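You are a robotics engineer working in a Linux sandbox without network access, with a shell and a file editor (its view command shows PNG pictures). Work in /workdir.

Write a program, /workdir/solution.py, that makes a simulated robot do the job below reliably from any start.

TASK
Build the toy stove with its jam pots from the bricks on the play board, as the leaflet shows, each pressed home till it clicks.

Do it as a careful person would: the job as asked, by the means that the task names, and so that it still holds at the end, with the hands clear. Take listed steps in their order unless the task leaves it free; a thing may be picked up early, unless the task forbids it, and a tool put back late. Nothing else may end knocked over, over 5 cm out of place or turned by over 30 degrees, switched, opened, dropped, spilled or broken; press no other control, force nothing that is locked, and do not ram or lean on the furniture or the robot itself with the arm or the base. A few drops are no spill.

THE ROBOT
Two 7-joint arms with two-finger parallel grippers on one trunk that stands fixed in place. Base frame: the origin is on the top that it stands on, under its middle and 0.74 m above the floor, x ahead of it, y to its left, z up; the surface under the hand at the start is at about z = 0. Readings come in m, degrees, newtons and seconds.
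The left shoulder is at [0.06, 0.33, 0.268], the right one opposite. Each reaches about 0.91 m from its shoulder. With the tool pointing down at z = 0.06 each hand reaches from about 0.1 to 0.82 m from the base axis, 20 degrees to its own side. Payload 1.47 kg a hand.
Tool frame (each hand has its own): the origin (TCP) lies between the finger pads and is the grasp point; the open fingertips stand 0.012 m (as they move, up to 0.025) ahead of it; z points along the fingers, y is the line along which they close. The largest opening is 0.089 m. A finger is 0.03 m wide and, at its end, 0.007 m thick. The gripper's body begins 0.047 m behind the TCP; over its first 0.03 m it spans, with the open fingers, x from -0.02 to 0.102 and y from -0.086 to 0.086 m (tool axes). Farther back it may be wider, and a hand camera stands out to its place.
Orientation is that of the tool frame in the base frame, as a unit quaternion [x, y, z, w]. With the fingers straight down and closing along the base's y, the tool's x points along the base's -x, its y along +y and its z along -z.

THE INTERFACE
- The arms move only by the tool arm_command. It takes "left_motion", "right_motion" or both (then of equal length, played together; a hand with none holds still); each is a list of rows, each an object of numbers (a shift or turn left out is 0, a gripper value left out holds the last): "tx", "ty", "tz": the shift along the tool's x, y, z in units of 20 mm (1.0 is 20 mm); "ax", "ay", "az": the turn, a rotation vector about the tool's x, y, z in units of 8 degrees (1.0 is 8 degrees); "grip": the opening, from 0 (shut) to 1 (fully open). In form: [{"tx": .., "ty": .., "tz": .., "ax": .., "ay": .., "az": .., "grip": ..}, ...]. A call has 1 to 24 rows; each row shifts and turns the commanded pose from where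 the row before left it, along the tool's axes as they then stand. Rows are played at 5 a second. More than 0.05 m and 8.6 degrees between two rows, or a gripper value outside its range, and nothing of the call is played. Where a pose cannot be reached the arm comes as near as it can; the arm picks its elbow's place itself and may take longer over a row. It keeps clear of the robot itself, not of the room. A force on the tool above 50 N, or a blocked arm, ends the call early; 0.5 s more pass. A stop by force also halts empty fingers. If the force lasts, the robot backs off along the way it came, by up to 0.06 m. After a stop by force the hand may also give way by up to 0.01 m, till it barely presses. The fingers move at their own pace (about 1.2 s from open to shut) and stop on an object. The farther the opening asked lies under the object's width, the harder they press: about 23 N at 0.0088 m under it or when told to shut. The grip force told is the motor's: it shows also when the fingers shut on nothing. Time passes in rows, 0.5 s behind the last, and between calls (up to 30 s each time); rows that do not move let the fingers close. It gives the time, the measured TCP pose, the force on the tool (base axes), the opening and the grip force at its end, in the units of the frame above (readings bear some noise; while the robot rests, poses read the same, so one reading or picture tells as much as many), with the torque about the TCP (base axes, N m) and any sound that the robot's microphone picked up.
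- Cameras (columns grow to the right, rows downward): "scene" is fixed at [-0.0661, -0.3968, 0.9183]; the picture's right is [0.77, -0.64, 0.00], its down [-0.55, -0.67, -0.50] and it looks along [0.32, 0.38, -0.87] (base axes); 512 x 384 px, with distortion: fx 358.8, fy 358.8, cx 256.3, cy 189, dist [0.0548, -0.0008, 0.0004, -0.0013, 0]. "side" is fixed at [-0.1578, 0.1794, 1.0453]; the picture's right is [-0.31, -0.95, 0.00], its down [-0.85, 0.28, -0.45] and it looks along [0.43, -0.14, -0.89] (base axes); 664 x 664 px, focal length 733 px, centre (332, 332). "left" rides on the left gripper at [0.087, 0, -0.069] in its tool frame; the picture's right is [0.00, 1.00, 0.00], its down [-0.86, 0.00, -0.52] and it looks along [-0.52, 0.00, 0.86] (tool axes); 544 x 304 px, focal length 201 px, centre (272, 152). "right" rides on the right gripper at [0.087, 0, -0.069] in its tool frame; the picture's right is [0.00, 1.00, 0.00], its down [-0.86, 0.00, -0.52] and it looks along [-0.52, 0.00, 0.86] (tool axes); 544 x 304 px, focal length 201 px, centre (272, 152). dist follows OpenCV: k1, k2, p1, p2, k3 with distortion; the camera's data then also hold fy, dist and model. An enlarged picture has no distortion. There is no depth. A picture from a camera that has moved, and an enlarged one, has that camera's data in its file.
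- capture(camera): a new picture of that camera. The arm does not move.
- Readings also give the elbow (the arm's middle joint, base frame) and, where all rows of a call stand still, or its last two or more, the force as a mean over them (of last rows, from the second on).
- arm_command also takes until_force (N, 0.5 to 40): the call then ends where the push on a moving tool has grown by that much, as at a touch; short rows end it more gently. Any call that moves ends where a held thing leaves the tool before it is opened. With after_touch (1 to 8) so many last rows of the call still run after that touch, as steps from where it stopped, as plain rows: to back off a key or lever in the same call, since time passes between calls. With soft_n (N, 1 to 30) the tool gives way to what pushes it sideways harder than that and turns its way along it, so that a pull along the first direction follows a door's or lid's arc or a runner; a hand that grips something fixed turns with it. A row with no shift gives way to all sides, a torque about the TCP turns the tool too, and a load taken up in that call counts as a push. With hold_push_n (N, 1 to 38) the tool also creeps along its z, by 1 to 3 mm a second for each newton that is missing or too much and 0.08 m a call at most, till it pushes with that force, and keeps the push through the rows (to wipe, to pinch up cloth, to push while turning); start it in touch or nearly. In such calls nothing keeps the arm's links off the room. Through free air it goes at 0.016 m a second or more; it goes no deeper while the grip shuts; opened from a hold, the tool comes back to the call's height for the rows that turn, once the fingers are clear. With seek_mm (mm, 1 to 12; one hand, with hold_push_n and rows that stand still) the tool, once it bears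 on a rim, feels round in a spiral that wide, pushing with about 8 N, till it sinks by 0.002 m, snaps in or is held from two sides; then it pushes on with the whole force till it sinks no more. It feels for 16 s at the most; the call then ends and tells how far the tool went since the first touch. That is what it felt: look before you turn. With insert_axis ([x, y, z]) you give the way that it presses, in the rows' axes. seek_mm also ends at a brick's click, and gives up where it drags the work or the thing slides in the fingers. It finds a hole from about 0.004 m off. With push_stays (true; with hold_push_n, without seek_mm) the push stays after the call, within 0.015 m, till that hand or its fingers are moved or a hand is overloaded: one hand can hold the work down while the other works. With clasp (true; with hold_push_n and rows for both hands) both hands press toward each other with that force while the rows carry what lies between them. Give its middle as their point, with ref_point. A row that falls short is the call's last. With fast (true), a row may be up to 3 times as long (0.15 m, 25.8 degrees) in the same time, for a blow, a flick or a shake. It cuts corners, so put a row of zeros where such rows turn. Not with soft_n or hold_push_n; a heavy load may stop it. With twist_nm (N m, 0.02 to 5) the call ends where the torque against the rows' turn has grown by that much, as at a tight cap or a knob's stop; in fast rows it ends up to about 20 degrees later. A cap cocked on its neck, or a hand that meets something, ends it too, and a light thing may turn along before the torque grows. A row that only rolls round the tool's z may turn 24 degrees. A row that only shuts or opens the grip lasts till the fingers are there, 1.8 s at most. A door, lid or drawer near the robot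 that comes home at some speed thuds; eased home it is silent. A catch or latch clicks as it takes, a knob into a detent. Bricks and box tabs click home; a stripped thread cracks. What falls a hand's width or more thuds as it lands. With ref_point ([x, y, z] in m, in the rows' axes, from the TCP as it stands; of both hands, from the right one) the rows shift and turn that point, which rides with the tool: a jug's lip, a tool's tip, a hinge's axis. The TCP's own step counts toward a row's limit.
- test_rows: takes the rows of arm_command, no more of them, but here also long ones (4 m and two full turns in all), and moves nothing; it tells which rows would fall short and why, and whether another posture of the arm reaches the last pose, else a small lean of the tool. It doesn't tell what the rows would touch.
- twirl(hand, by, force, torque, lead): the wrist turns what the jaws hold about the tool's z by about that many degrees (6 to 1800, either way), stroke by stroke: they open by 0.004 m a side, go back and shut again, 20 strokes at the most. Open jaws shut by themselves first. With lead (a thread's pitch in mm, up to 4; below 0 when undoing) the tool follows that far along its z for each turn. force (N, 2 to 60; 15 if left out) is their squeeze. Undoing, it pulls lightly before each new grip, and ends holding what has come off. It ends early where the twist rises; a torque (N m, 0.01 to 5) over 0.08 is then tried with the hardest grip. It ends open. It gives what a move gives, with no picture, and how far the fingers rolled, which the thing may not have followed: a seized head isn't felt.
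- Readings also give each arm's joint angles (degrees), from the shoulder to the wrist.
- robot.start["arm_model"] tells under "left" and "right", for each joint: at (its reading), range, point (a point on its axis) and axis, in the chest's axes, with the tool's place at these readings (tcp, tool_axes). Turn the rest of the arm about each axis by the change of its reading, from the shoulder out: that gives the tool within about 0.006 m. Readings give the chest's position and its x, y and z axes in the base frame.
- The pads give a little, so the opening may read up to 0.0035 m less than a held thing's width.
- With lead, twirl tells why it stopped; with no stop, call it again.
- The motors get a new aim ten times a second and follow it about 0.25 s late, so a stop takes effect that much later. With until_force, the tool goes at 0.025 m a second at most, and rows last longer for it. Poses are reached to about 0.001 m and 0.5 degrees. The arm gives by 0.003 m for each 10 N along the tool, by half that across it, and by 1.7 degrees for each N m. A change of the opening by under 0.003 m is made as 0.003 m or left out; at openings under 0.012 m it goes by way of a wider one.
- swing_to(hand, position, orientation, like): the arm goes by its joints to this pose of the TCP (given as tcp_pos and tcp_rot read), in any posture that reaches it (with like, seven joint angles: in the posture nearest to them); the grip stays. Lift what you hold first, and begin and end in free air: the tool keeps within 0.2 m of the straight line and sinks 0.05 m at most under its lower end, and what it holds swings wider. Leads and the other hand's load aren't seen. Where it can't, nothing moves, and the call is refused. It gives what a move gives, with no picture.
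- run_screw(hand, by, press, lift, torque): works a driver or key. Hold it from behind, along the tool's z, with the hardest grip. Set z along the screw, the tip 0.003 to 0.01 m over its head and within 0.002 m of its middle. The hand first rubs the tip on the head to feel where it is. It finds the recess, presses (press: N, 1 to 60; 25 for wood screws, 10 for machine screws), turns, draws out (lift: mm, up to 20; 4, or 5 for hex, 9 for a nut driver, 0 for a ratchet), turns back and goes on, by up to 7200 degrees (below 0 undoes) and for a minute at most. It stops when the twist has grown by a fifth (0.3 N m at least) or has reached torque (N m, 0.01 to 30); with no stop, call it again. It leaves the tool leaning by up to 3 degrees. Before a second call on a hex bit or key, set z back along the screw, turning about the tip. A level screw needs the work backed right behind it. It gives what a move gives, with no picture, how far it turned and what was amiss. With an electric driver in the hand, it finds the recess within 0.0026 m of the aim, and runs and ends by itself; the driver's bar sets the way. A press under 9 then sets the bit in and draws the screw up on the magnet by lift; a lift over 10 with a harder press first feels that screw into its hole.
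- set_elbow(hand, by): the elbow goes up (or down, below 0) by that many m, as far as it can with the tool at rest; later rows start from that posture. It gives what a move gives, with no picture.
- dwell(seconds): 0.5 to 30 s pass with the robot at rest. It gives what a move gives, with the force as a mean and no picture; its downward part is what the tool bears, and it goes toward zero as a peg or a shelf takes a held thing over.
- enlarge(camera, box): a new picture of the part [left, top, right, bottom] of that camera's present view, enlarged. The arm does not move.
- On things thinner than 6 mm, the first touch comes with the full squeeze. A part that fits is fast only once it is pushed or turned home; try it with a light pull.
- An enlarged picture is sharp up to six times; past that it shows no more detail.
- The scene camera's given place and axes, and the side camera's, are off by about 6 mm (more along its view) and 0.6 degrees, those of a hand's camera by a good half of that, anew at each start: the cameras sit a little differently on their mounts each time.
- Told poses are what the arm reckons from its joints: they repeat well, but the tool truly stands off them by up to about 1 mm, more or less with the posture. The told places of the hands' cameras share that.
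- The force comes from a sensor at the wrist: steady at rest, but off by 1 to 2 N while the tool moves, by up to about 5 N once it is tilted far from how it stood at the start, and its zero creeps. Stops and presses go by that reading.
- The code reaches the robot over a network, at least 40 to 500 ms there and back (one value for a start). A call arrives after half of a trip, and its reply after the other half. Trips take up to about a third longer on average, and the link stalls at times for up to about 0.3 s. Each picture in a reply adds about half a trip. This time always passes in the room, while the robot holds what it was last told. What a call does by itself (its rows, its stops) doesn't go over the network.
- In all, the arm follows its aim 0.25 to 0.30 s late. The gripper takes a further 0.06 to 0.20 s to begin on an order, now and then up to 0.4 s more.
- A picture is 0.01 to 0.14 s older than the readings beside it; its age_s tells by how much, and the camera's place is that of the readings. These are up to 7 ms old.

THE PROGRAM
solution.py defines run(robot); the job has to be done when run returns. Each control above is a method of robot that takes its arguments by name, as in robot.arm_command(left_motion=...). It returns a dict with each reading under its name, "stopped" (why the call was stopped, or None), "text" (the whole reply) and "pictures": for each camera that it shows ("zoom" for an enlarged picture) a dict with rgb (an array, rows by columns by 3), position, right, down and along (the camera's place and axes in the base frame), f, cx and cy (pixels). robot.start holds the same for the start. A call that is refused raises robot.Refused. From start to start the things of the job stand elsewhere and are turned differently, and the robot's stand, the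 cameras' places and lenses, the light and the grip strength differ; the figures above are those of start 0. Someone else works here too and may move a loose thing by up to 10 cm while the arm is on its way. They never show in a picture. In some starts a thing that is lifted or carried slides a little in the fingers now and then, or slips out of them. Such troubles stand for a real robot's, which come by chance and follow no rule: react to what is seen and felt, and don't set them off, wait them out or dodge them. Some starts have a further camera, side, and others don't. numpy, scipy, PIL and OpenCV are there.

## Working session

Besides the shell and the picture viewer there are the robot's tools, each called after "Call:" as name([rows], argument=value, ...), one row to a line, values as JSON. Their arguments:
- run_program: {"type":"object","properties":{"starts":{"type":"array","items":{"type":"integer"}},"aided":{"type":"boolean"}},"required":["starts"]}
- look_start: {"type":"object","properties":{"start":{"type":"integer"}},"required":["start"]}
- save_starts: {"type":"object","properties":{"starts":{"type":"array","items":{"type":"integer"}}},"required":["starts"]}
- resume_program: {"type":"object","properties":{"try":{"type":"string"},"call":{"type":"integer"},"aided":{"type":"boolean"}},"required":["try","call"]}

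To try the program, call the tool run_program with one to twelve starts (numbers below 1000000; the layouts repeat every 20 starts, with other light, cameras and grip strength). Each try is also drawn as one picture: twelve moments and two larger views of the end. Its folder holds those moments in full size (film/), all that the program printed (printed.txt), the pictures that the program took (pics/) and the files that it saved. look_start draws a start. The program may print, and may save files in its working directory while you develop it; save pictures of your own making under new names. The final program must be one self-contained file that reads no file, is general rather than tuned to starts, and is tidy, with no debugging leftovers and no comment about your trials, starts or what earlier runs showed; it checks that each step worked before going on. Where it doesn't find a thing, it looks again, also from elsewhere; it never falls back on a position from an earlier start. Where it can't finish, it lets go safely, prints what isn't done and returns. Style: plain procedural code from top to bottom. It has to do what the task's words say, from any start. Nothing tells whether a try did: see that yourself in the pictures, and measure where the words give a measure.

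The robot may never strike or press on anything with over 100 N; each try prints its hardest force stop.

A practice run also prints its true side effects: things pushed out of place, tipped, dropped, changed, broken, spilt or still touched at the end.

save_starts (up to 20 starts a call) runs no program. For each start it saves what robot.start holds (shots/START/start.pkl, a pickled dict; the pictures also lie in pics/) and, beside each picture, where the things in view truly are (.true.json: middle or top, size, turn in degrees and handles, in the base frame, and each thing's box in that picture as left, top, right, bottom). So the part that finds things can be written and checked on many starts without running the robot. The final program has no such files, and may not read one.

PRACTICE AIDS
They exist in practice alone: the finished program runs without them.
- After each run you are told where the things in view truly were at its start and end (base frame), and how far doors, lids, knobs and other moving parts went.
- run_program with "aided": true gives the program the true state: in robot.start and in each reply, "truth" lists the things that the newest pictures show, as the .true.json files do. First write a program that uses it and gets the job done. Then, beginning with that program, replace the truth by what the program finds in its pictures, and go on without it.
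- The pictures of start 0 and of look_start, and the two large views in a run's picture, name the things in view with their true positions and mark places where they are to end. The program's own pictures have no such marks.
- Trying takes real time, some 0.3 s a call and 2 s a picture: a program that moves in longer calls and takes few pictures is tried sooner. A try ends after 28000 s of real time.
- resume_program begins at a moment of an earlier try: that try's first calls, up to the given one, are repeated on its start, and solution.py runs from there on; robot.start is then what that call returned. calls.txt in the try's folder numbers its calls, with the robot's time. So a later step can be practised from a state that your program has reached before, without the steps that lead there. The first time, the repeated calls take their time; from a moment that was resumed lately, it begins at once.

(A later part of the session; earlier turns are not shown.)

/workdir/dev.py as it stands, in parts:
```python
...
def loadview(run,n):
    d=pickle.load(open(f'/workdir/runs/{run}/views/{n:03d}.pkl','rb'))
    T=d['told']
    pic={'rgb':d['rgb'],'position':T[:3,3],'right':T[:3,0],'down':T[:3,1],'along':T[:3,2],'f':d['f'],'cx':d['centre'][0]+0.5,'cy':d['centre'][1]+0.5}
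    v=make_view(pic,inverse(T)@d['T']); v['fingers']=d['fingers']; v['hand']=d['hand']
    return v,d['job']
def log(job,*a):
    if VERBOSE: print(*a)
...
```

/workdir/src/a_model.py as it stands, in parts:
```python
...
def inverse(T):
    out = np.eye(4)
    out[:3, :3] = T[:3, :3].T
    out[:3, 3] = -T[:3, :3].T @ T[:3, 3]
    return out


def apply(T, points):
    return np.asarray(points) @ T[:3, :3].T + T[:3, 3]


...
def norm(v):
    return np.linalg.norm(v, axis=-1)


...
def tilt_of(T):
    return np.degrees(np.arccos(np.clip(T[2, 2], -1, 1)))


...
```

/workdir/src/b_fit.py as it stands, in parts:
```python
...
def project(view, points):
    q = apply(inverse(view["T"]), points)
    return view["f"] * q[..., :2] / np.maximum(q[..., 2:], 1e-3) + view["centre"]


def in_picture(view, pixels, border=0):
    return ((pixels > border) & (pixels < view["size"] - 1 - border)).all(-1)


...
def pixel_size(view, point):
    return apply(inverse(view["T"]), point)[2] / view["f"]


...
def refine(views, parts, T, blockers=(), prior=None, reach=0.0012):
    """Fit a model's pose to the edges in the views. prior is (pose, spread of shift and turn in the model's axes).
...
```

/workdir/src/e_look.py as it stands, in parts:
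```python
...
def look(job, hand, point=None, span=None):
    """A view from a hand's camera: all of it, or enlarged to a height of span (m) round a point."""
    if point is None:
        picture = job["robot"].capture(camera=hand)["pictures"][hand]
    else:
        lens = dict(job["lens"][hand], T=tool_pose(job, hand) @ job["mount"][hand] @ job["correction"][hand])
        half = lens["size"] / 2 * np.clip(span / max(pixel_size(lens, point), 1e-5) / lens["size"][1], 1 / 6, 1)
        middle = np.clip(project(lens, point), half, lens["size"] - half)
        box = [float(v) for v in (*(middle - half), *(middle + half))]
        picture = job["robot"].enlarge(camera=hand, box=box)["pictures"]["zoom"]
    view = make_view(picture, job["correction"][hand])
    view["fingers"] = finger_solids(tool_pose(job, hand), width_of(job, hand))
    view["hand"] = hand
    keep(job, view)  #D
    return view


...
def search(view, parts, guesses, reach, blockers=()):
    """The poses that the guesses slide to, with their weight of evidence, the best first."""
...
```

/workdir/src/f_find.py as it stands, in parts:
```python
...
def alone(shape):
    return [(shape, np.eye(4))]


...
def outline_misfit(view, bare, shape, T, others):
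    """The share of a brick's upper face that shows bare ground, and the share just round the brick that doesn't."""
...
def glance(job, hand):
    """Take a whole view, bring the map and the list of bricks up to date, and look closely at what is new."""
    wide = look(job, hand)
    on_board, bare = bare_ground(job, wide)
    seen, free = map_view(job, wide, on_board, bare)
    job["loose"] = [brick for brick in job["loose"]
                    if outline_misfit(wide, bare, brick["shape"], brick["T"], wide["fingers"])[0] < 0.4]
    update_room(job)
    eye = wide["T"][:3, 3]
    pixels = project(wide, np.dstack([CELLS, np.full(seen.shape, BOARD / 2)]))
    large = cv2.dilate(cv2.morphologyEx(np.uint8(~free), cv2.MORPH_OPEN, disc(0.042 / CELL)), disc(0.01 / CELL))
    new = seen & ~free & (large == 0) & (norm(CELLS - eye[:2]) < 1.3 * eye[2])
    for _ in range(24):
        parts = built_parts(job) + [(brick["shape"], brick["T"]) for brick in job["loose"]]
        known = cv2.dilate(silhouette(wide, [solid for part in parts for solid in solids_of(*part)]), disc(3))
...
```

Call:
run_program(starts=[13,18,11,8], aided=true)

```text
start 13: the program crashed; ended at 121 s after 77 calls; force stops 0; side effects: none; picture: runs/009_start13/film.png
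truly, at the start (base frame, m): green base plate middle [0.278, 0.259, 0.011], turned -88.0 degrees; black two-by-three brick middle [0.13, 0.429, 0.012], turned 87.0 degrees; white two-by-three brick middle [0.313, 0.67, 0.012], turned -101.0 degrees; white two-by-three brick middle [0.131, 0.639, 0.012], turned -157.0 degrees; orange two-by-three brick middle [0.481, 0.19, 0.018], turned 62.0 degrees; white two-by-three brick middle [0.155, 0.556, 0.012], turned -126.0 degrees; white two-by-three brick middle [0.521, 0.445, 0.015], turned -72.0 degrees; dark grey three-by-three building plate middle [0.427, 0.274, 0.011], turned -77.0 degrees; dark grey three-by-three building plate middle [0.305, 0.062, 0.011], turned 142.0 degrees; white one-by-six brick middle [0.185, 0.064, 0.016], turned 126.0 degrees; purple round brick middle [0.137, 0.161, 0.012], turned 110.0 degrees; blue round brick middle [0.225, 0.482, 0.018], turned -117.0 degrees; red round plate middle [0.159, -0.053, 0.005], turned 144.0 degrees; blue round brick middle [0.398, 0.659, 0.012], turned -92.0 degrees; yellow one-by-two brick middle [0.36, 0.404, 0.018], turned -28.0 degrees; black round plate middle [0.234, -0.152, 0.005], turned -113.0 degrees
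truly, at the end (base frame, m): green base plate middle [0.278, 0.259, 0.011], turned -88.0 degrees; black two-by-three brick middle [0.13, 0.429, 0.012], turned 87.0 degrees; white two-by-three brick middle [0.313, 0.67, 0.012], turned -101.0 degrees; white two-by-three brick middle [0.131, 0.639, 0.012], turned -157.0 degrees; orange two-by-three brick middle [0.481, 0.19, 0.018], turned 62.0 degrees; white two-by-three brick middle [0.155, 0.556, 0.012], turned -126.0 degrees; white two-by-three brick middle [0.521, 0.445, 0.015], turned -72.0 degrees; dark grey three-by-three building plate middle [0.427, 0.274, 0.011], turned -77.0 degrees; dark grey three-by-three building plate middle [0.305, 0.062, 0.011], turned 142.0 degrees; white one-by-six brick middle [0.185, 0.064, 0.016], turned 126.0 degrees; purple round brick middle [0.137, 0.161, 0.012], turned 110.0 degrees; blue round brick middle [0.225, 0.482, 0.018], turned -117.0 degrees; red round plate middle [0.159, -0.053, 0.005], turned 144.0 degrees; blue round brick middle [0.398, 0.659, 0.012], turned -92.0 degrees; yellow one-by-two brick middle [0.36, 0.404, 0.018], turned -28.0 degrees; black round plate middle [0.234, -0.152, 0.005], turned -113.0 degrees
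True
True
True
True
Traceback (most recent call last):
  File "solution.py", line 1012, in run
    survey(job, hand)
    ~~~~~~^^^^^^^^^^^
  File "solution.py", line 976, in survey
    glance(job, hand)
    ~~~~~~^^^^^^^^^^^
  File "solution.py", line 936, in glance
    if outline_misfit(wide, bare, brick["shape"], brick["T"], wide["fingers"])[0] < 0.4]
       ~~~~~~~~~~~~~~^^^^^^^^^^^^^^^^^^^^^^^^^^^^^^^^^^^^^^^^^^^^^^^^^^^^^^^^^
  File "solution.py", line 854, in outline_misfit
    inside, free = silhouette(view, solids_of(shape, T)), cv2.dilate(silhouette(view, others), disc(0.003 / size)) == 0
                                                                                               ~~~~^^^^^^^^^^^^^^
  File "solution.py", line 434, in disc
    return cv2.getStructuringElement(cv2.MORPH_ELLIPSE, (size, size))
           ~~~~~~~~~~~~~~~~~~~~~~~~~^^^^^^^^^^^^^^^^^^^^^^^^^^^^^^^^^
cv2.error: OpenCV(4.12.0) /io/opencv/modules/imgproc/src/filterengine.hpp:367: error: (-215:Assertion failed) anchor.inside(Rect(0, 0, ksize.width, ksize.height)) in function 'normalizeAnchor'

start 18: the program crashed; ended at 124 s after 74 calls; force stops 0; side effects: none; picture: runs/009_start18/film.png
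truly, at the start (base frame, m): green base plate middle [0.278, -0.141, 0.011], turned -88.0 degrees; black two-by-three brick middle [0.106, 0.194, 0.012], turned -84.0 degrees; white two-by-three brick middle [0.224, 0.045, 0.018], turned -20.0 degrees; white two-by-three brick middle [0.615, 0.183, 0.012], turned 106.0 degrees; orange two-by-three brick middle [0.428, -0.372, 0.018], turned 177.0 degrees; white two-by-three brick middle [0.446, -0.221, 0.018], turned 77.0 degrees; white two-by-three brick middle [0.312, 0.173, 0.018], turned 72.0 degrees; dark grey three-by-three building plate middle [0.431, -0.452, 0.011], turned 111.0 degrees; dark grey three-by-three building plate middle [0.164, -0.527, 0.005], turned 29.0 degrees; white one-by-six brick middle [0.187, -0.353, 0.016], turned -11.0 degrees; purple round brick middle [0.154, -0.225, 0.012], turned -34.0 degrees; blue round brick middle [0.111, 0.001, 0.012], turned -99.0 degrees; red round plate middle [0.3, -0.323, 0.011], turned -97.0 degrees; blue round brick middle [0.467, -0.001, 0.018], turned 36.0 degrees; yellow one-by-two brick middle [0.148, -0.079, 0.012], turned 114.0 degrees; black round plate middle [0.243, -0.445, 0.011], turned 173.0 degrees
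truly, at the end (base frame, m): green base plate middle [0.278, -0.141, 0.011], turned -88.0 degrees; black two-by-three brick middle [0.106, 0.194, 0.012], turned -84.0 degrees; white two-by-three brick middle [0.224, 0.045, 0.018], turned -20.0 degrees; white two-by-three brick middle [0.615, 0.183, 0.012], turned 106.0 degrees; orange two-by-three brick middle [0.428, -0.372, 0.018], turned 177.0 degrees; white two-by-three brick middle [0.446, -0.221, 0.018], turned 77.0 degrees; white two-by-three brick middle [0.312, 0.173, 0.018], turned 72.0 degrees; dark grey three-by-three building plate middle [0.431, -0.452, 0.011], turned 111.0 degrees; dark grey three-by-three building plate middle [0.164, -0.527, 0.005], turned 29.0 degrees; white one-by-six brick middle [0.187, -0.353, 0.016], turned -11.0 degrees; purple round brick middle [0.154, -0.225, 0.012], turned -34.0 degrees; blue round brick middle [0.111, 0.001, 0.012], turned -99.0 degrees; red round plate middle [0.3, -0.323, 0.011], turned -97.0 degrees; blue round brick middle [0.467, -0.001, 0.018], turned 36.0 degrees; yellow one-by-two brick middle [0.148, -0.079, 0.012], turned 114.0 degrees; black round plate middle [0.243, -0.445, 0.011], turned 173.0 degrees
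True
True
True
True
Traceback (most recent call last):
  File "solution.py", line 1012, in run
    survey(job, hand)
    ~~~~~~^^^^^^^^^^^
  File "solution.py", line 976, in survey
    glance(job, hand)
    ~~~~~~^^^^^^^^^^^
  File "solution.py", line 936, in glance
    if outline_misfit(wide, bare, brick["shape"], brick["T"], wide["fingers"])[0] < 0.4]
       ~~~~~~~~~~~~~~^^^^^^^^^^^^^^^^^^^^^^^^^^^^^^^^^^^^^^^^^^^^^^^^^^^^^^^^^
  File "solution.py", line 854, in outline_misfit
    inside, free = silhouette(view, solids_of(shape, T)), cv2.dilate(silhouette(view, others), disc(0.003 / size)) == 0
                                                                                               ~~~~^^^^^^^^^^^^^^
  File "solution.py", line 434, in disc
    return cv2.getStructuringElement(cv2.MORPH_ELLIPSE, (size, size))
           ~~~~~~~~~~~~~~~~~~~~~~~~~^^^^^^^^^^^^^^^^^^^^^^^^^^^^^^^^^
cv2.error: OpenCV(4.12.0) /io/opencv/modules/imgproc/src/filterengine.hpp:367: error: (-215:Assertion failed) anchor.inside(Rect(0, 0, ksize.width, ksize.height)) in function 'normalizeAnchor'

start 11: the program crashed; ended at 114 s after 74 calls; force stops 0; side effects: none; picture: runs/009_start11/film.png
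truly, at the start (base frame, m): green base plate middle [0.228, 0.209, 0.011], turned -88.0 degrees; black two-by-three brick middle [0.224, 0.615, 0.012], turned -169.0 degrees; white two-by-three brick middle [0.463, 0.49, 0.015], turned 101.0 degrees; white two-by-three brick middle [0.239, 0.35, 0.018], turned -101.0 degrees; orange two-by-three brick middle [0.399, 0.252, 0.018], turned 75.0 degrees; white two-by-three brick middle [0.393, 0.143, 0.018], turned -121.0 degrees; white two-by-three brick middle [0.458, 0.412, 0.016], turned 176.0 degrees; dark grey three-by-three building plate middle [0.407, -0.064, 0.011], turned -145.0 degrees; dark grey three-by-three building plate middle [0.079, 0.131, 0.005], turned -87.0 degrees; white one-by-six brick middle [0.253, 0.063, 0.018], turned 75.0 degrees; purple round brick middle [0.111, -0.087, 0.012], turned -111.0 degrees; blue round brick middle [0.312, 0.479, 0.018], turned -39.0 degrees; red round plate middle [0.192, -0.122, 0.011], turned -23.0 degrees; blue round brick middle [0.34, 0.558, 0.015], turned 7.0 degrees; yellow one-by-two brick middle [0.17, 0.406, 0.018], turned -167.0 degrees; black round plate middle [0.158, -0.011, 0.011], turned 169.0 degrees
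truly, at the end (base frame, m): green base plate middle [0.228, 0.209, 0.011], turned -88.0 degrees; black two-by-three brick middle [0.224, 0.615, 0.012], turned -169.0 degrees; white two-by-three brick middle [0.463, 0.49, 0.015], turned 101.0 degrees; white two-by-three brick middle [0.239, 0.35, 0.018], turned -101.0 degrees; orange two-by-three brick middle [0.399, 0.252, 0.018], turned 75.0 degrees; white two-by-three brick middle [0.393, 0.143, 0.018], turned -121.0 degrees; white two-by-three brick middle [0.458, 0.412, 0.016], turned 176.0 degrees; dark grey three-by-three building plate middle [0.407, -0.064, 0.011], turned -145.0 degrees; dark grey three-by-three building plate middle [0.079, 0.131, 0.005], turned -87.0 degrees; white one-by-six brick middle [0.253, 0.063, 0.018], turned 75.0 degrees; purple round brick middle [0.111, -0.087, 0.012], turned -111.0 degrees; blue round brick middle [0.312, 0.479, 0.018], turned -39.0 degrees; red round plate middle [0.192, -0.122, 0.011], turned -23.0 degrees; blue round brick middle [0.34, 0.558, 0.015], turned 7.0 degrees; yellow one-by-two brick middle [0.17, 0.406, 0.018], turned -167.0 degrees; black round plate middle [0.158, -0.011, 0.011], turned 169.0 degrees
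True
True
True
True
Traceback (most recent call last):
  File "solution.py", line 1012, in run
    survey(job, hand)
    ~~~~~~^^^^^^^^^^^
  File "solution.py", line 976, in survey
    glance(job, hand)
    ~~~~~~^^^^^^^^^^^
  File "solution.py", line 936, in glance
    if outline_misfit(wide, bare, brick["shape"], brick["T"], wide["fingers"])[0] < 0.4]
       ~~~~~~~~~~~~~~^^^^^^^^^^^^^^^^^^^^^^^^^^^^^^^^^^^^^^^^^^^^^^^^^^^^^^^^^
  File "solution.py", line 854, in outline_misfit
    inside, free = silhouette(view, solids_of(shape, T)), cv2.dilate(silhouette(view, others), disc(0.003 / size)) == 0
                                                                                               ~~~~^^^^^^^^^^^^^^
  File "solution.py", line 434, in disc
    return cv2.getStructuringElement(cv2.MORPH_ELLIPSE, (size, size))
           ~~~~~~~~~~~~~~~~~~~~~~~~~^^^^^^^^^^^^^^^^^^^^^^^^^^^^^^^^^
cv2.error: OpenCV(4.12.0) /io/opencv/modules/imgproc/src/filterengine.hpp:367: error: (-215:Assertion failed) anchor.inside(Rect(0, 0, ksize.width, ksize.height)) in function 'normalizeAnchor'

start 8: the program crashed; ended at 103 s after 70 calls; force stops 0; side effects: none; picture: runs/009_start8/film.png
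truly, at the start (base frame, m): green base plate middle [0.278, 0.009, 0.011], turned -88.0 degrees; black two-by-three brick middle [0.252, 0.157, 0.018], turned -146.0 degrees; white two-by-three brick middle [0.427, -0.11, 0.018], turned -130.0 degrees; white two-by-three brick middle [0.326, 0.468, 0.012], turned 101.0 degrees; orange two-by-three brick middle [0.434, 0.143, 0.018], turned 36.0 degrees; white two-by-three brick middle [0.328, 0.37, 0.015], turned -118.0 degrees; white two-by-three brick middle [0.448, 0.214, 0.018], turned 177.0 degrees; dark grey three-by-three building plate middle [0.438, -0.21, 0.011], turned 51.0 degrees; dark grey three-by-three building plate middle [0.293, -0.204, 0.011], turned -31.0 degrees; white one-by-six brick middle [0.208, -0.114, 0.018], turned -149.0 degrees; purple round brick middle [0.248, -0.394, 0.012], turned 120.0 degrees; blue round brick middle [0.019, 0.231, 0.012], turned 137.0 degrees; red round plate middle [0.337, -0.378, 0.005], turned 94.0 degrees; blue round brick middle [0.123, 0.174, 0.012], turned -149.0 degrees; yellow one-by-two brick middle [0.518, 0.112, 0.008], turned 63.0 degrees; black round plate middle [0.103, -0.208, 0.005], turned 16.0 degrees
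truly, at the end (base frame, m): green base plate middle [0.278, 0.009, 0.011], turned -88.0 degrees; black two-by-three brick middle [0.252, 0.157, 0.018], turned -146.0 degrees; white two-by-three brick middle [0.427, -0.11, 0.018], turned -130.0 degrees; white two-by-three brick middle [0.326, 0.468, 0.012], turned 101.0 degrees; orange two-by-three brick middle [0.434, 0.143, 0.018], turned 36.0 degrees; white two-by-three brick middle [0.328, 0.37, 0.015], turned -118.0 degrees; white two-by-three brick middle [0.448, 0.214, 0.018], turned 177.0 degrees; dark grey three-by-three building plate middle [0.438, -0.21, 0.011], turned 51.0 degrees; dark grey three-by-three building plate middle [0.293, -0.204, 0.011], turned -31.0 degrees; white one-by-six brick middle [0.208, -0.114, 0.018], turned -149.0 degrees; purple round brick middle [0.248, -0.394, 0.012], turned 120.0 degrees; blue round brick middle [0.019, 0.231, 0.012], turned 137.0 degrees; red round plate middle [0.337, -0.378, 0.005], turned 94.0 degrees; blue round brick middle [0.123, 0.174, 0.012], turned -149.0 degrees; yellow one-by-two brick middle [0.518, 0.112, 0.008], turned 63.0 degrees; black round plate middle [0.103, -0.208, 0.005], turned 16.0 degrees
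True
True
True
True
Traceback (most recent call last):
  File "solution.py", line 1012, in run
    survey(job, hand)
    ~~~~~~^^^^^^^^^^^
  File "solution.py", line 976, in survey
    glance(job, hand)
    ~~~~~~^^^^^^^^^^^
  File "solution.py", line 936, in glance
    if outline_misfit(wide, bare, brick["shape"], brick["T"], wide["fingers"])[0] < 0.4]
       ~~~~~~~~~~~~~~^^^^^^^^^^^^^^^^^^^^^^^^^^^^^^^^^^^^^^^^^^^^^^^^^^^^^^^^^
  File "solution.py", line 854, in outline_misfit
    inside, free = silhouette(view, solids_of(shape, T)), cv2.dilate(silhouette(view, others), disc(0.003 / size)) == 0
                                                                                               ~~~~^^^^^^^^^^^^^^
  File "solution.py", line 434, in disc
    return cv2.getStructuringElement(cv2.MORPH_ELLIPSE, (size, size))
           ~~~~~~~~~~~~~~~~~~~~~~~~~^^^^^^^^^^^^^^^^^^^^^^^^^^^^^^^^^
cv2.error: OpenCV(4.12.0) /io/opencv/modules/imgproc/src/filterengine.hpp:367: error: (-215:Assertion failed) anchor.inside(Rect(0, 0, ksize.width, ksize.height)) in function 'normalizeAnchor'
```

```bash
cd /workdir && python3 - <<'E'
s=open('/workdir/src/b_fit.py').read()
s=s.replace('''    return apply(inverse(view["T"]), point)[2] / view["f"]''','''    return max(apply(inverse(view["T"]), point)[2], 0.04) / view["f"]''')
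open('/workdir/src/b_fit.py','w').write(s)
s=open('/workdir/src/e_look.py').read()
s=s.replace('span / max(pixel_size(lens, point), 1e-5) /','span / pixel_size(lens, point) /')
open('/workdir/src/e_look.py','w').write(s)
s=open('/workdir/src/f_find.py').read()
s=s.replace('''    job["loose"] = [brick for brick in job["loose"]
                    if outline_misfit(''','''    job["loose"] = [brick for brick in job["loose"] if not in_picture(wide, project(wide, brick["T"][:3, 3]), 10)
                    or outline_misfit(''')
open('/workdir/src/f_find.py','w').write(s)
E
for s in 13 8; do grep -E "calib|identify|found|test_rows" runs/009_start$s/log.txt | cut -c1-190; done; grep -h calib runs/009_start1[18]/log.txt
```

```text
  36.1 calibration left [2.3 1.1 0.4] [-0.  -0.1  0.3] worst 0.85
  44.0   identify [556. 445.  14.] | 2x3 brick m0.71 q0.84 h0.00 t12 | 3x3 plate m0.12 q0.26 h0.00 t4 | round plate m0.11 q0.51 h0.00 t10
  44.0   found white 2x3 brick [520.6 441.8   3.4] [ 11.8  -0.5 106.9] [-0.05 -0.03  0.01 -0.03 -0.03 -0.02 -0.26 -0.08  0.04]
  44.0   identify [583. 453.  14.] | 1x6 brick m0.05 q0.42 h0.00 t175 | 1x6 brick m-0.12 q0.27 h0.01 t4 | round plate m-0.12 q0.38 h0.11 t10
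  44.0   identify [424. 272.  14.] | 3x3 plate m0.86 q0.86 h0.00 t1 | 2x3 brick m0.57 q0.70 h0.00 t3 | round plate m0.33 q0.62 h0.00 t1
  44.0   found grey 3x3 plate [426.6 272.7   4.6] [ 0.8 -0.4 12.5] [-0.09 -0.07 -0.04 -0.05 -0.04 -0.03 -1.35 -1.08 -0.93]
  44.0   identify [132. 425.  14.] | 2x3 brick m0.80 q0.80 h0.00 t0 | 3x3 plate m0.24 q0.45 h0.13 t2 | round plate m0.13 q0.50 h0.00 t3
  44.0   found black 2x3 brick [129.8 433.9  -1.1] [ 0.2 -0.1 86.4] [ 0.01  0.08  0.34 -0.07 -0.03  0.03 -2.05 -1.7  -1.42]
  44.0   identify [227. 488.  14.] | round brick m0.80 q0.80 h0.00 t1 | round plate m-0.45 q0.68 h0.00 t2 | 1x2 brick m-0.74 q0.45 h0.06 t1
  44.0   found blue round brick [226.8 487.5   3.3] [ 0.3 -0.9 61.5] [-1.35 -1.24 -1.06 -0.13 -0.11 -0.09 -1.28 -1.01 -0.84]
  44.0   identify [484. 199.  14.] | 2x3 brick m0.89 q0.89 h0.00 t0 | 1x2 brick m0.47 q0.66 h0.00 t0 | round plate m0.21 q0.54 h0.00 t4
  44.0   found orange 2x3 brick [479.8 187.4   3.6] [-0.1 -0.2 61.6] [ 0.91  1.97  2.18 -0.12  0.23  0.32 -0.89 -0.66 -0.55]
  44.0   identify [362. 406.  14.] | 1x2 brick m0.82 q0.82 h0.00 t1 | small round brick m0.36 q0.50 h0.00 t1 | round plate m0.33 q0.39 h0.06 t2
  44.0   found yellow 1x2 brick [362.  405.8   3. ] [ -0.6  -0.2 151.2] [ 1.07  1.39  2.32  0.24  0.36  0.79 -0.6  -0.39 -0.16]
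  44.0   identify [427. 402.  14.] | small round brick m0.86 q0.86 h0.00 t1 | 1x2 brick m0.22 q0.36 h0.14 t2 | round plate m-0.30 q0.24 h0.54 t5
  44.0   found red small round brick [426.6 401.9   2.9] [ 1.2 -0.6 22. ] [ 0.72  0.95  1.6  -0.73 -0.58 -0.48 -1.75 -1.42 -1.21]
  59.0   identify [593. 445.  14.] | 1x6 brick m0.23 q0.55 h0.00 t86 | 1x6 brick m0.07 q0.38 h0.00 t4 | 1x6 brick m0.06 q0.37 h0.00 t8
  59.0   identify [315. 670.  14.] | 2x3 brick m0.81 q0.81 h0.00 t1 | round plate m0.43 q0.60 h0.00 t3 | 3x3 plate m0.18 q0.56 h0.31 t2
  59.0   found white 2x3 brick [314.5 670.    0.9] [ 0.3 -0.6 78. ] [-0.03 -0.    0.05 -0.03 -0.03 -0.02 -0.26  0.01  0.14]
  59.0   identify [152. 560.  14.] | 2x3 brick m0.87 q0.87 h0.00 t1 | round plate m0.32 q0.47 h0.00 t12 | 3x3 plate m0.24 q0.54 h0.30 t1
  59.0   found white 2x3 brick [155.  558.7   1.4] [ 0.8 -0.2 52.8] [-0.04 -0.03  0.17 -0.04 -0.03 -0.01 -0.36  0.1   0.2 ]
  59.0   identify [129. 645.  14.] | 2x3 brick m0.84 q0.84 h0.00 t1 | round plate m0.48 q0.60 h0.00 t3 | 3x3 plate m0.24 q0.54 h0.30 t2
  59.0   found white 2x3 brick [132.2 641.6   1.9] [ 0.6  0.1 21.6] [-0.    0.02  0.17 -0.03 -0.02 -0.01 -0.41 -0.14  0.03]
  59.0   identify [399. 656.  14.] | round brick m0.75 q0.75 h0.00 t0 | 3x3 plate m-0.16 q0.28 h0.44 t2 | round plate m-0.49 q0.64 h0.00 t1
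  59.0   found blue round brick [401.  660.7  -3.9] [ 0.3  0.1 -3.5] [-1.42 -1.24 -0.77 -0.19 -0.13 -0.09 -1.42 -1.22 -1.08]
  70.8   identify [224. 946.  14.] | 1x6 brick m0.20 q0.52 h0.00 t176 | 2x3 brick m-0.06 q0.35 h0.00 t176 | 1x6 brick m-0.09 q0.24 h0.04 t7
  70.8   identify [ 58. 941.  14.] | 3x3 plate m0.31 q0.56 h0.00 t170 | 1x6 brick m0.15 q0.47 h0.00 t178 | 2x3 brick m0.07 q0.40 h0.00 t180
 103.1 calibration right [ 6.1 -0.4  4.4] [ 0.  -0.1 -0.1] worst 0.44
 109.0   identify [567.  95.  14.] | 1x6 brick m0.09 q0.45 h0.00 t18 | 1x6 brick m0.09 q0.69 h0.00 t176 | 1x6 brick m0.05 q0.42 h0.00 t9
 109.0   identify [184.  59.  14.] | 1x6 brick m0.93 q0.93 h0.00 t7 | round plate m0.28 q0.41 h0.00 t8 | 2x3 brick m0.26 q0.40 h0.04 t6
 109.0   found white 1x6 brick [186.4  63.9   5.5] [ -5.5   4.  126.3] [-0.08 -0.04  0.07 -0.03 -0.02 -0.01 -0.25 -0.14  0.36]
 109.0   identify [305.  66.  14.] | 3x3 plate m0.94 q0.94 h0.00 t0 | 2x3 brick m0.62 q0.75 h0.00 t0 | round plate m0.43 q0.74 h0.00 t1
 109.0   found grey 3x3 plate [304.4  60.9   5.1] [-0.   0.3 52. ] [-0.11 -0.09 -0.08 -0.04 -0.03 -0.03 -1.31 -0.8  -0.65]
 109.0   identify [135. 160.  14.] | round brick m0.88 q0.88 h0.00 t0 | 3x3 plate m-0.11 q0.32 h0.43 t2 | round plate m-0.34 q0.76 h0.00 t1
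 109.0   found purple round brick [134.5 159.2  -2.3] [-0.2  0.3 20.5] [-0.44 -0.4  -0.08 -0.55 -0.51 -0.3  -1.07 -0.76 -0.6 ]
 109.0   identify [164. -39.  14.] | round plate m0.84 q0.84 h0.00 t1 | 1x2 brick m0.40 q0.46 h0.06 t2 | small round brick m0.23 q0.41 h0.03 t5
 109.0   found red round plate [156.7 -57.6  -2.8] [ 0.3  0.5 53.9] [ 1.1   1.28  1.45 -0.65 -0.59 -0.4  -1.6  -1.19 -0.99]
  25.6 calibration left [0.5 0.8 8. ] [-0.  -0.1 -0. ] worst 0.52
  31.7   identify [576. 172.  14.] | 1x6 brick m0.20 q0.53 h0.03 t178 | 1x6 brick m-0.20 q0.35 h0.00 t9 | 1x6 brick m-0.20 q0.31 h0.00 t1
  31.7   identify [436. 147.  14.] | 2x3 brick m0.88 q0.88 h0.00 t0 | 1x2 brick m0.63 q0.78 h0.00 t0 | small round brick m0.22 q0.53 h0.00 t1
  31.7   found orange 2x3 brick [435.1 143.8   5.7] [-0.3 -0.3 36.4] [ 1.09  1.97  2.23 -0.07  0.17  0.31 -1.19 -0.83 -0.72]
  31.7   identify [449. 218.  14.] | 2x3 brick m0.85 q0.85 h0.00 t0 | 3x3 plate m0.56 q0.60 h0.02 t1 | 1x6 brick m0.37 q0.57 h0.06 t1
  31.7   found white 2x3 brick [448.8 214.5   6.6] [ 0.2 -0.  -3.5] [-0.1  -0.02 -0.   -0.03 -0.02 -0.02 -0.56 -0.21  0.08]
  31.7   identify [254. 159.  14.] | 2x3 brick m0.84 q0.84 h0.00 t0 | 3x3 plate m0.39 q0.48 h0.08 t3 | round plate m0.31 q0.59 h0.00 t4
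  31.7   found black 2x3 brick [252.8 157.9   6.3] [ 0.4 -0.1 34.2] [-0.26 -0.06 -0.02 -0.06 -0.04 -0.01 -1.89 -1.62 -1.4 ]
  31.7   identify [123. 174.  14.] | round brick m0.87 q0.87 h0.00 t0 | 3x3 plate m-0.10 q0.31 h0.41 t2 | round plate m-0.35 q0.78 h0.00 t1
  31.7   found blue round brick [123.  176.   -1.2] [ 0.5 -0.1 30.7] [-1.52 -1.25 -0.46 -0.14 -0.11 -0.05 -1.24 -0.95 -0.76]
  31.7   identify [516. 111.  14.] | 1x2 brick m0.54 q0.65 h0.00 t86 | round plate m0.25 q0.36 h0.00 t166 | 1x2 brick m0.20 q0.34 h0.00 t6
  31.7   found yellow 1x2 brick [508.5 118.4   7.1] [86.   0.  61.6] [ 1.45  2.81  3.06  0.36  1.03  1.15 -1.   -0.36 -0.34]
  31.7   identify [ 33. 218.  14.] | round brick m0.82 q0.82 h0.00 t1 | 1x6 brick m-0.34 q0.24 h0.49 t1 | round plate m-0.45 q0.70 h0.00 t1
  31.7   found blue round brick [ 17.9 233.5  -1.3] [ 0.5 -0.1 46.5] [-1.47 -0.88 -0.53 -0.15 -0.12 -0.07 -1.44 -1.17 -0.94]
  31.7   identify [210. 213.  14.] | small round brick m0.88 q0.88 h0.00 t1 | 1x2 brick m0.31 q0.36 h0.05 t1 | round plate m-0.24 q0.24 h0.48 t6
  31.7   found red small round brick [212.4 209.8   5.5] [ 0.7  0.3 -1.4] [ 0.48  0.79  1.51 -0.71 -0.49 -0.37 -1.63 -1.39 -1.18]
  51.1   identify [326. 369.  14.] | 2x3 brick m0.87 q0.87 h0.00 t7 | round plate m0.15 q0.54 h0.00 t4 | 3x3 plate m0.05 q0.51 h0.31 t6
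  51.1   found white 2x3 brick [328.6 369.5   3.3] [-3.3  6.  62.3] [-0.02  0.04  0.06 -0.03 -0.02 -0.02 -0.74 -0.45 -0.34]
  51.1   identify [326. 472.  14.] | 2x3 brick m0.88 q0.89 h0.01 t0 | round plate m0.49 q0.66 h0.01 t2 | 3x3 plate m0.18 q0.51 h0.33 t1
  51.1   found white 2x3 brick [326.3 467.8   0.7] [ -0.3  -0.2 100.5] [ 0.04  0.06  0.18 -0.02 -0.02 -0.   -0.75 -0.38 -0.24]
  80.5 calibration right [-0.4 -1.1  2.9] [-0.2 -0.1 -0.1] worst 0.29
  86.5   identify [ 573. -196.   14.] | 1x6 brick m0.35 q0.72 h0.00 t174 | 1x6 brick m0.08 q0.44 h0.00 t9 | 1x6 brick m0.07 q0.44 h0.00 t9
  86.5   found white 1x6 brick [ 562.1 -166.8   23.4] [174.2   0.   92.6] [-0.11  0.02  0.04 -0.02 -0.02  0.41 -0.83 -0.29  0.24]
  86.5   identify [ 206. -118.   14.] | 1x6 brick m0.88 q0.88 h0.00 t0 | 2x3 brick m-0.04 q0.46 h0.46 t0 | round plate m-0.21 q0.34 h0.46 t4
  86.5   found white 1x6 brick [ 207.8 -113.8    7. ] [-0.4 -0.1 31.2] [-0.04 -0.02  0.02 -0.03 -0.02 -0.02 -0.24  0.13  0.38]
  86.5   identify [ 429. -114.   14.] | 2x3 brick m0.89 q0.89 h0.00 t1 | round plate m0.36 q0.64 h0.00 t4 | 3x3 plate m0.18 q0.55 h0.30 t2
  86.5   found white 2x3 brick [ 426.3 -110.6    7.1] [-0.5  0.1 50.1] [-0.12 -0.03 -0.02 -0.03 -0.02 -0.02 -0.15  0.26  0.36]
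  86.5   identify [ 293. -201.   14.] | 3x3 plate m0.84 q0.84 h0.00 t1 | 2x3 brick m0.41 q0.46 h0.01 t2 | round plate m0.38 q0.66 h0.00 t1
  86.5   found grey 3x3 plate [ 292.1 -206.2    4.7] [-0.4  0.4 59. ] [-0.12 -0.1  -0.08 -0.05 -0.04 -0.04 -1.32 -0.85 -0.7 ]
  86.5   identify [ 436. -208.   14.] | 3x3 plate m0.87 q0.87 h0.00 t0 | 2x3 brick m0.61 q0.62 h0.01 t1 | round plate m0.41 q0.71 h0.00 t1
  86.5   found grey 3x3 plate [ 438.1 -212.5    4.9] [-0.5  0.  51.3] [-0.12 -0.1  -0.09 -0.05 -0.04 -0.04 -1.25 -0.85 -0.76]
  86.5   identify [545.  -3.  14.] | 1x6 brick m0.20 q0.55 h0.00 t165 | 2x3 brick m-0.13 q0.26 h0.00 t172 | small round brick m-0.19 q0.28 h0.00 t3
  34.8 calibration left [-1.2 -3.6  0.5] [-0.   0.2  0.2] worst 0.26
  93.8 calibration right [-2.6 -0.7  1. ] [-0.3  0.1  0.1] worst 0.27
  30.4 calibration left [ 2.7 -2.5  7.4] [0.  0.2 0.1] worst 0.36
  94.3 calibration right [  0.9  -0.7 -13.2] [-0.7  0.1  0.1] worst 0.34
```

```bash
cd /workdir && cat > t2.py <<'E'
from dev import *
import dev,os
dev.VERBOSE=False
TR=json.load(open('truth.json'))
def cases():
  for run in sorted(glob.glob('runs/009_*')):
    s=run.split('start')[1]; n=0
    for l in open(run+'/log.txt'):
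        m=re.search(r'picture (\d+)',l)
        if m: n=int(m.group(1))
        m=re.search(r'found (\w+) (.*?) \[(.*?)\] \[(.*?)\]',l)
        if m:
            p=np.array(m.group(3).split(),float)/1000; e=np.array(m.group(4).split(),float)
            T=np.eye(4); T[:3,:3]=Rotation.from_euler('xyz',e,degrees=True).as_matrix(); T[:3,3]=p
            if tilt_of(T)<3: yield run[5:],n,m.group(1),m.group(2),T,(0.006 if min(TR[s],key=lambda t:norm(np.array(t['centre'][:2])-p[:2]))['centre'][2] in (0.018,0.011) else 0)
res={}
for run,n,c,sh,T,z in cases():
    if sh.startswith('small'): z=0.006 if T[2,3]>0.001 else 0
    v,j=loadview(run,n); out=[]
    for g in (0.5,1,1.5,2.2):
        sm=cv2.GaussianBlur(((v['rgb']+6)/100)**g*10/(2*g),(0,0),0.9)
        v['gx'],v['gy']=cv2.Scharr(sm,cv2.CV_32F,1,0)/32,cv2.Scharr(sm,cv2.CV_32F,0,1)/32
        v['grain']=float(np.sqrt(np.percentile((v['gx']**2+v['gy']**2).sum(2),35)))+0.004
        T2,q=refine([v],alone(sh),T,v['fingers'],(T,(0.02,0.02,0.02,0.15,0.15,0.15)))
        out+= [(T2[2,3]-z)*1000]
    res.setdefault((c,sh),[]).append(out)
for k,v in res.items(): print(k,len(v),np.round(np.mean(v,0),1),np.round(np.std(v,0),1))
E
python3 t2.py
```

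```text
('orange', '2x3 brick') 4 [-1.2 -0.5 -0.1  0.2] [0.8 0.7 0.6 0.7]
('white', '2x3 brick') 12 [0.7 0.7 0.6 0.5] [0.7 0.7 0.7 0.7]
('blue', 'round brick') 7 [-2.6 -2.1 -1.7 -1.2] [1.1 0.7 0.5 0.4]
('yellow', '1x2 brick') 3 [-2.6 -1.   0.1  0.8] [1.2 0.5 0.5 0.4]
('black', '2x3 brick') 5 [-3.3 -3.  -2.8 -2.4] [4.9 4.9 4.9 5. ]
('red', 'small round brick') 4 [-6.9 -4.1 -2.1 -1.2] [4.2 2.1 0.5 0.6]
('white', '1x6 brick') 2 [1.7 1.5 1.4 1.2] [0.7 0.7 0.6 0.6]
('grey', '3x3 plate') 6 [-0.7 -0.3  0.1  0.7] [0.7 0.7 0.7 0.8]
('red', 'round plate') 3 [-4.  -3.  -2.  -0.8] [0.5 0.6 0.4 0.3]
('purple', 'round brick') 2 [-2.8 -2.4 -1.9 -1.2] [0.4 0.4 0.2 0.1]
('black', 'round plate') 1 [-5.7 -4.  -2.6 -1.1] [0. 0. 0. 0.]
```

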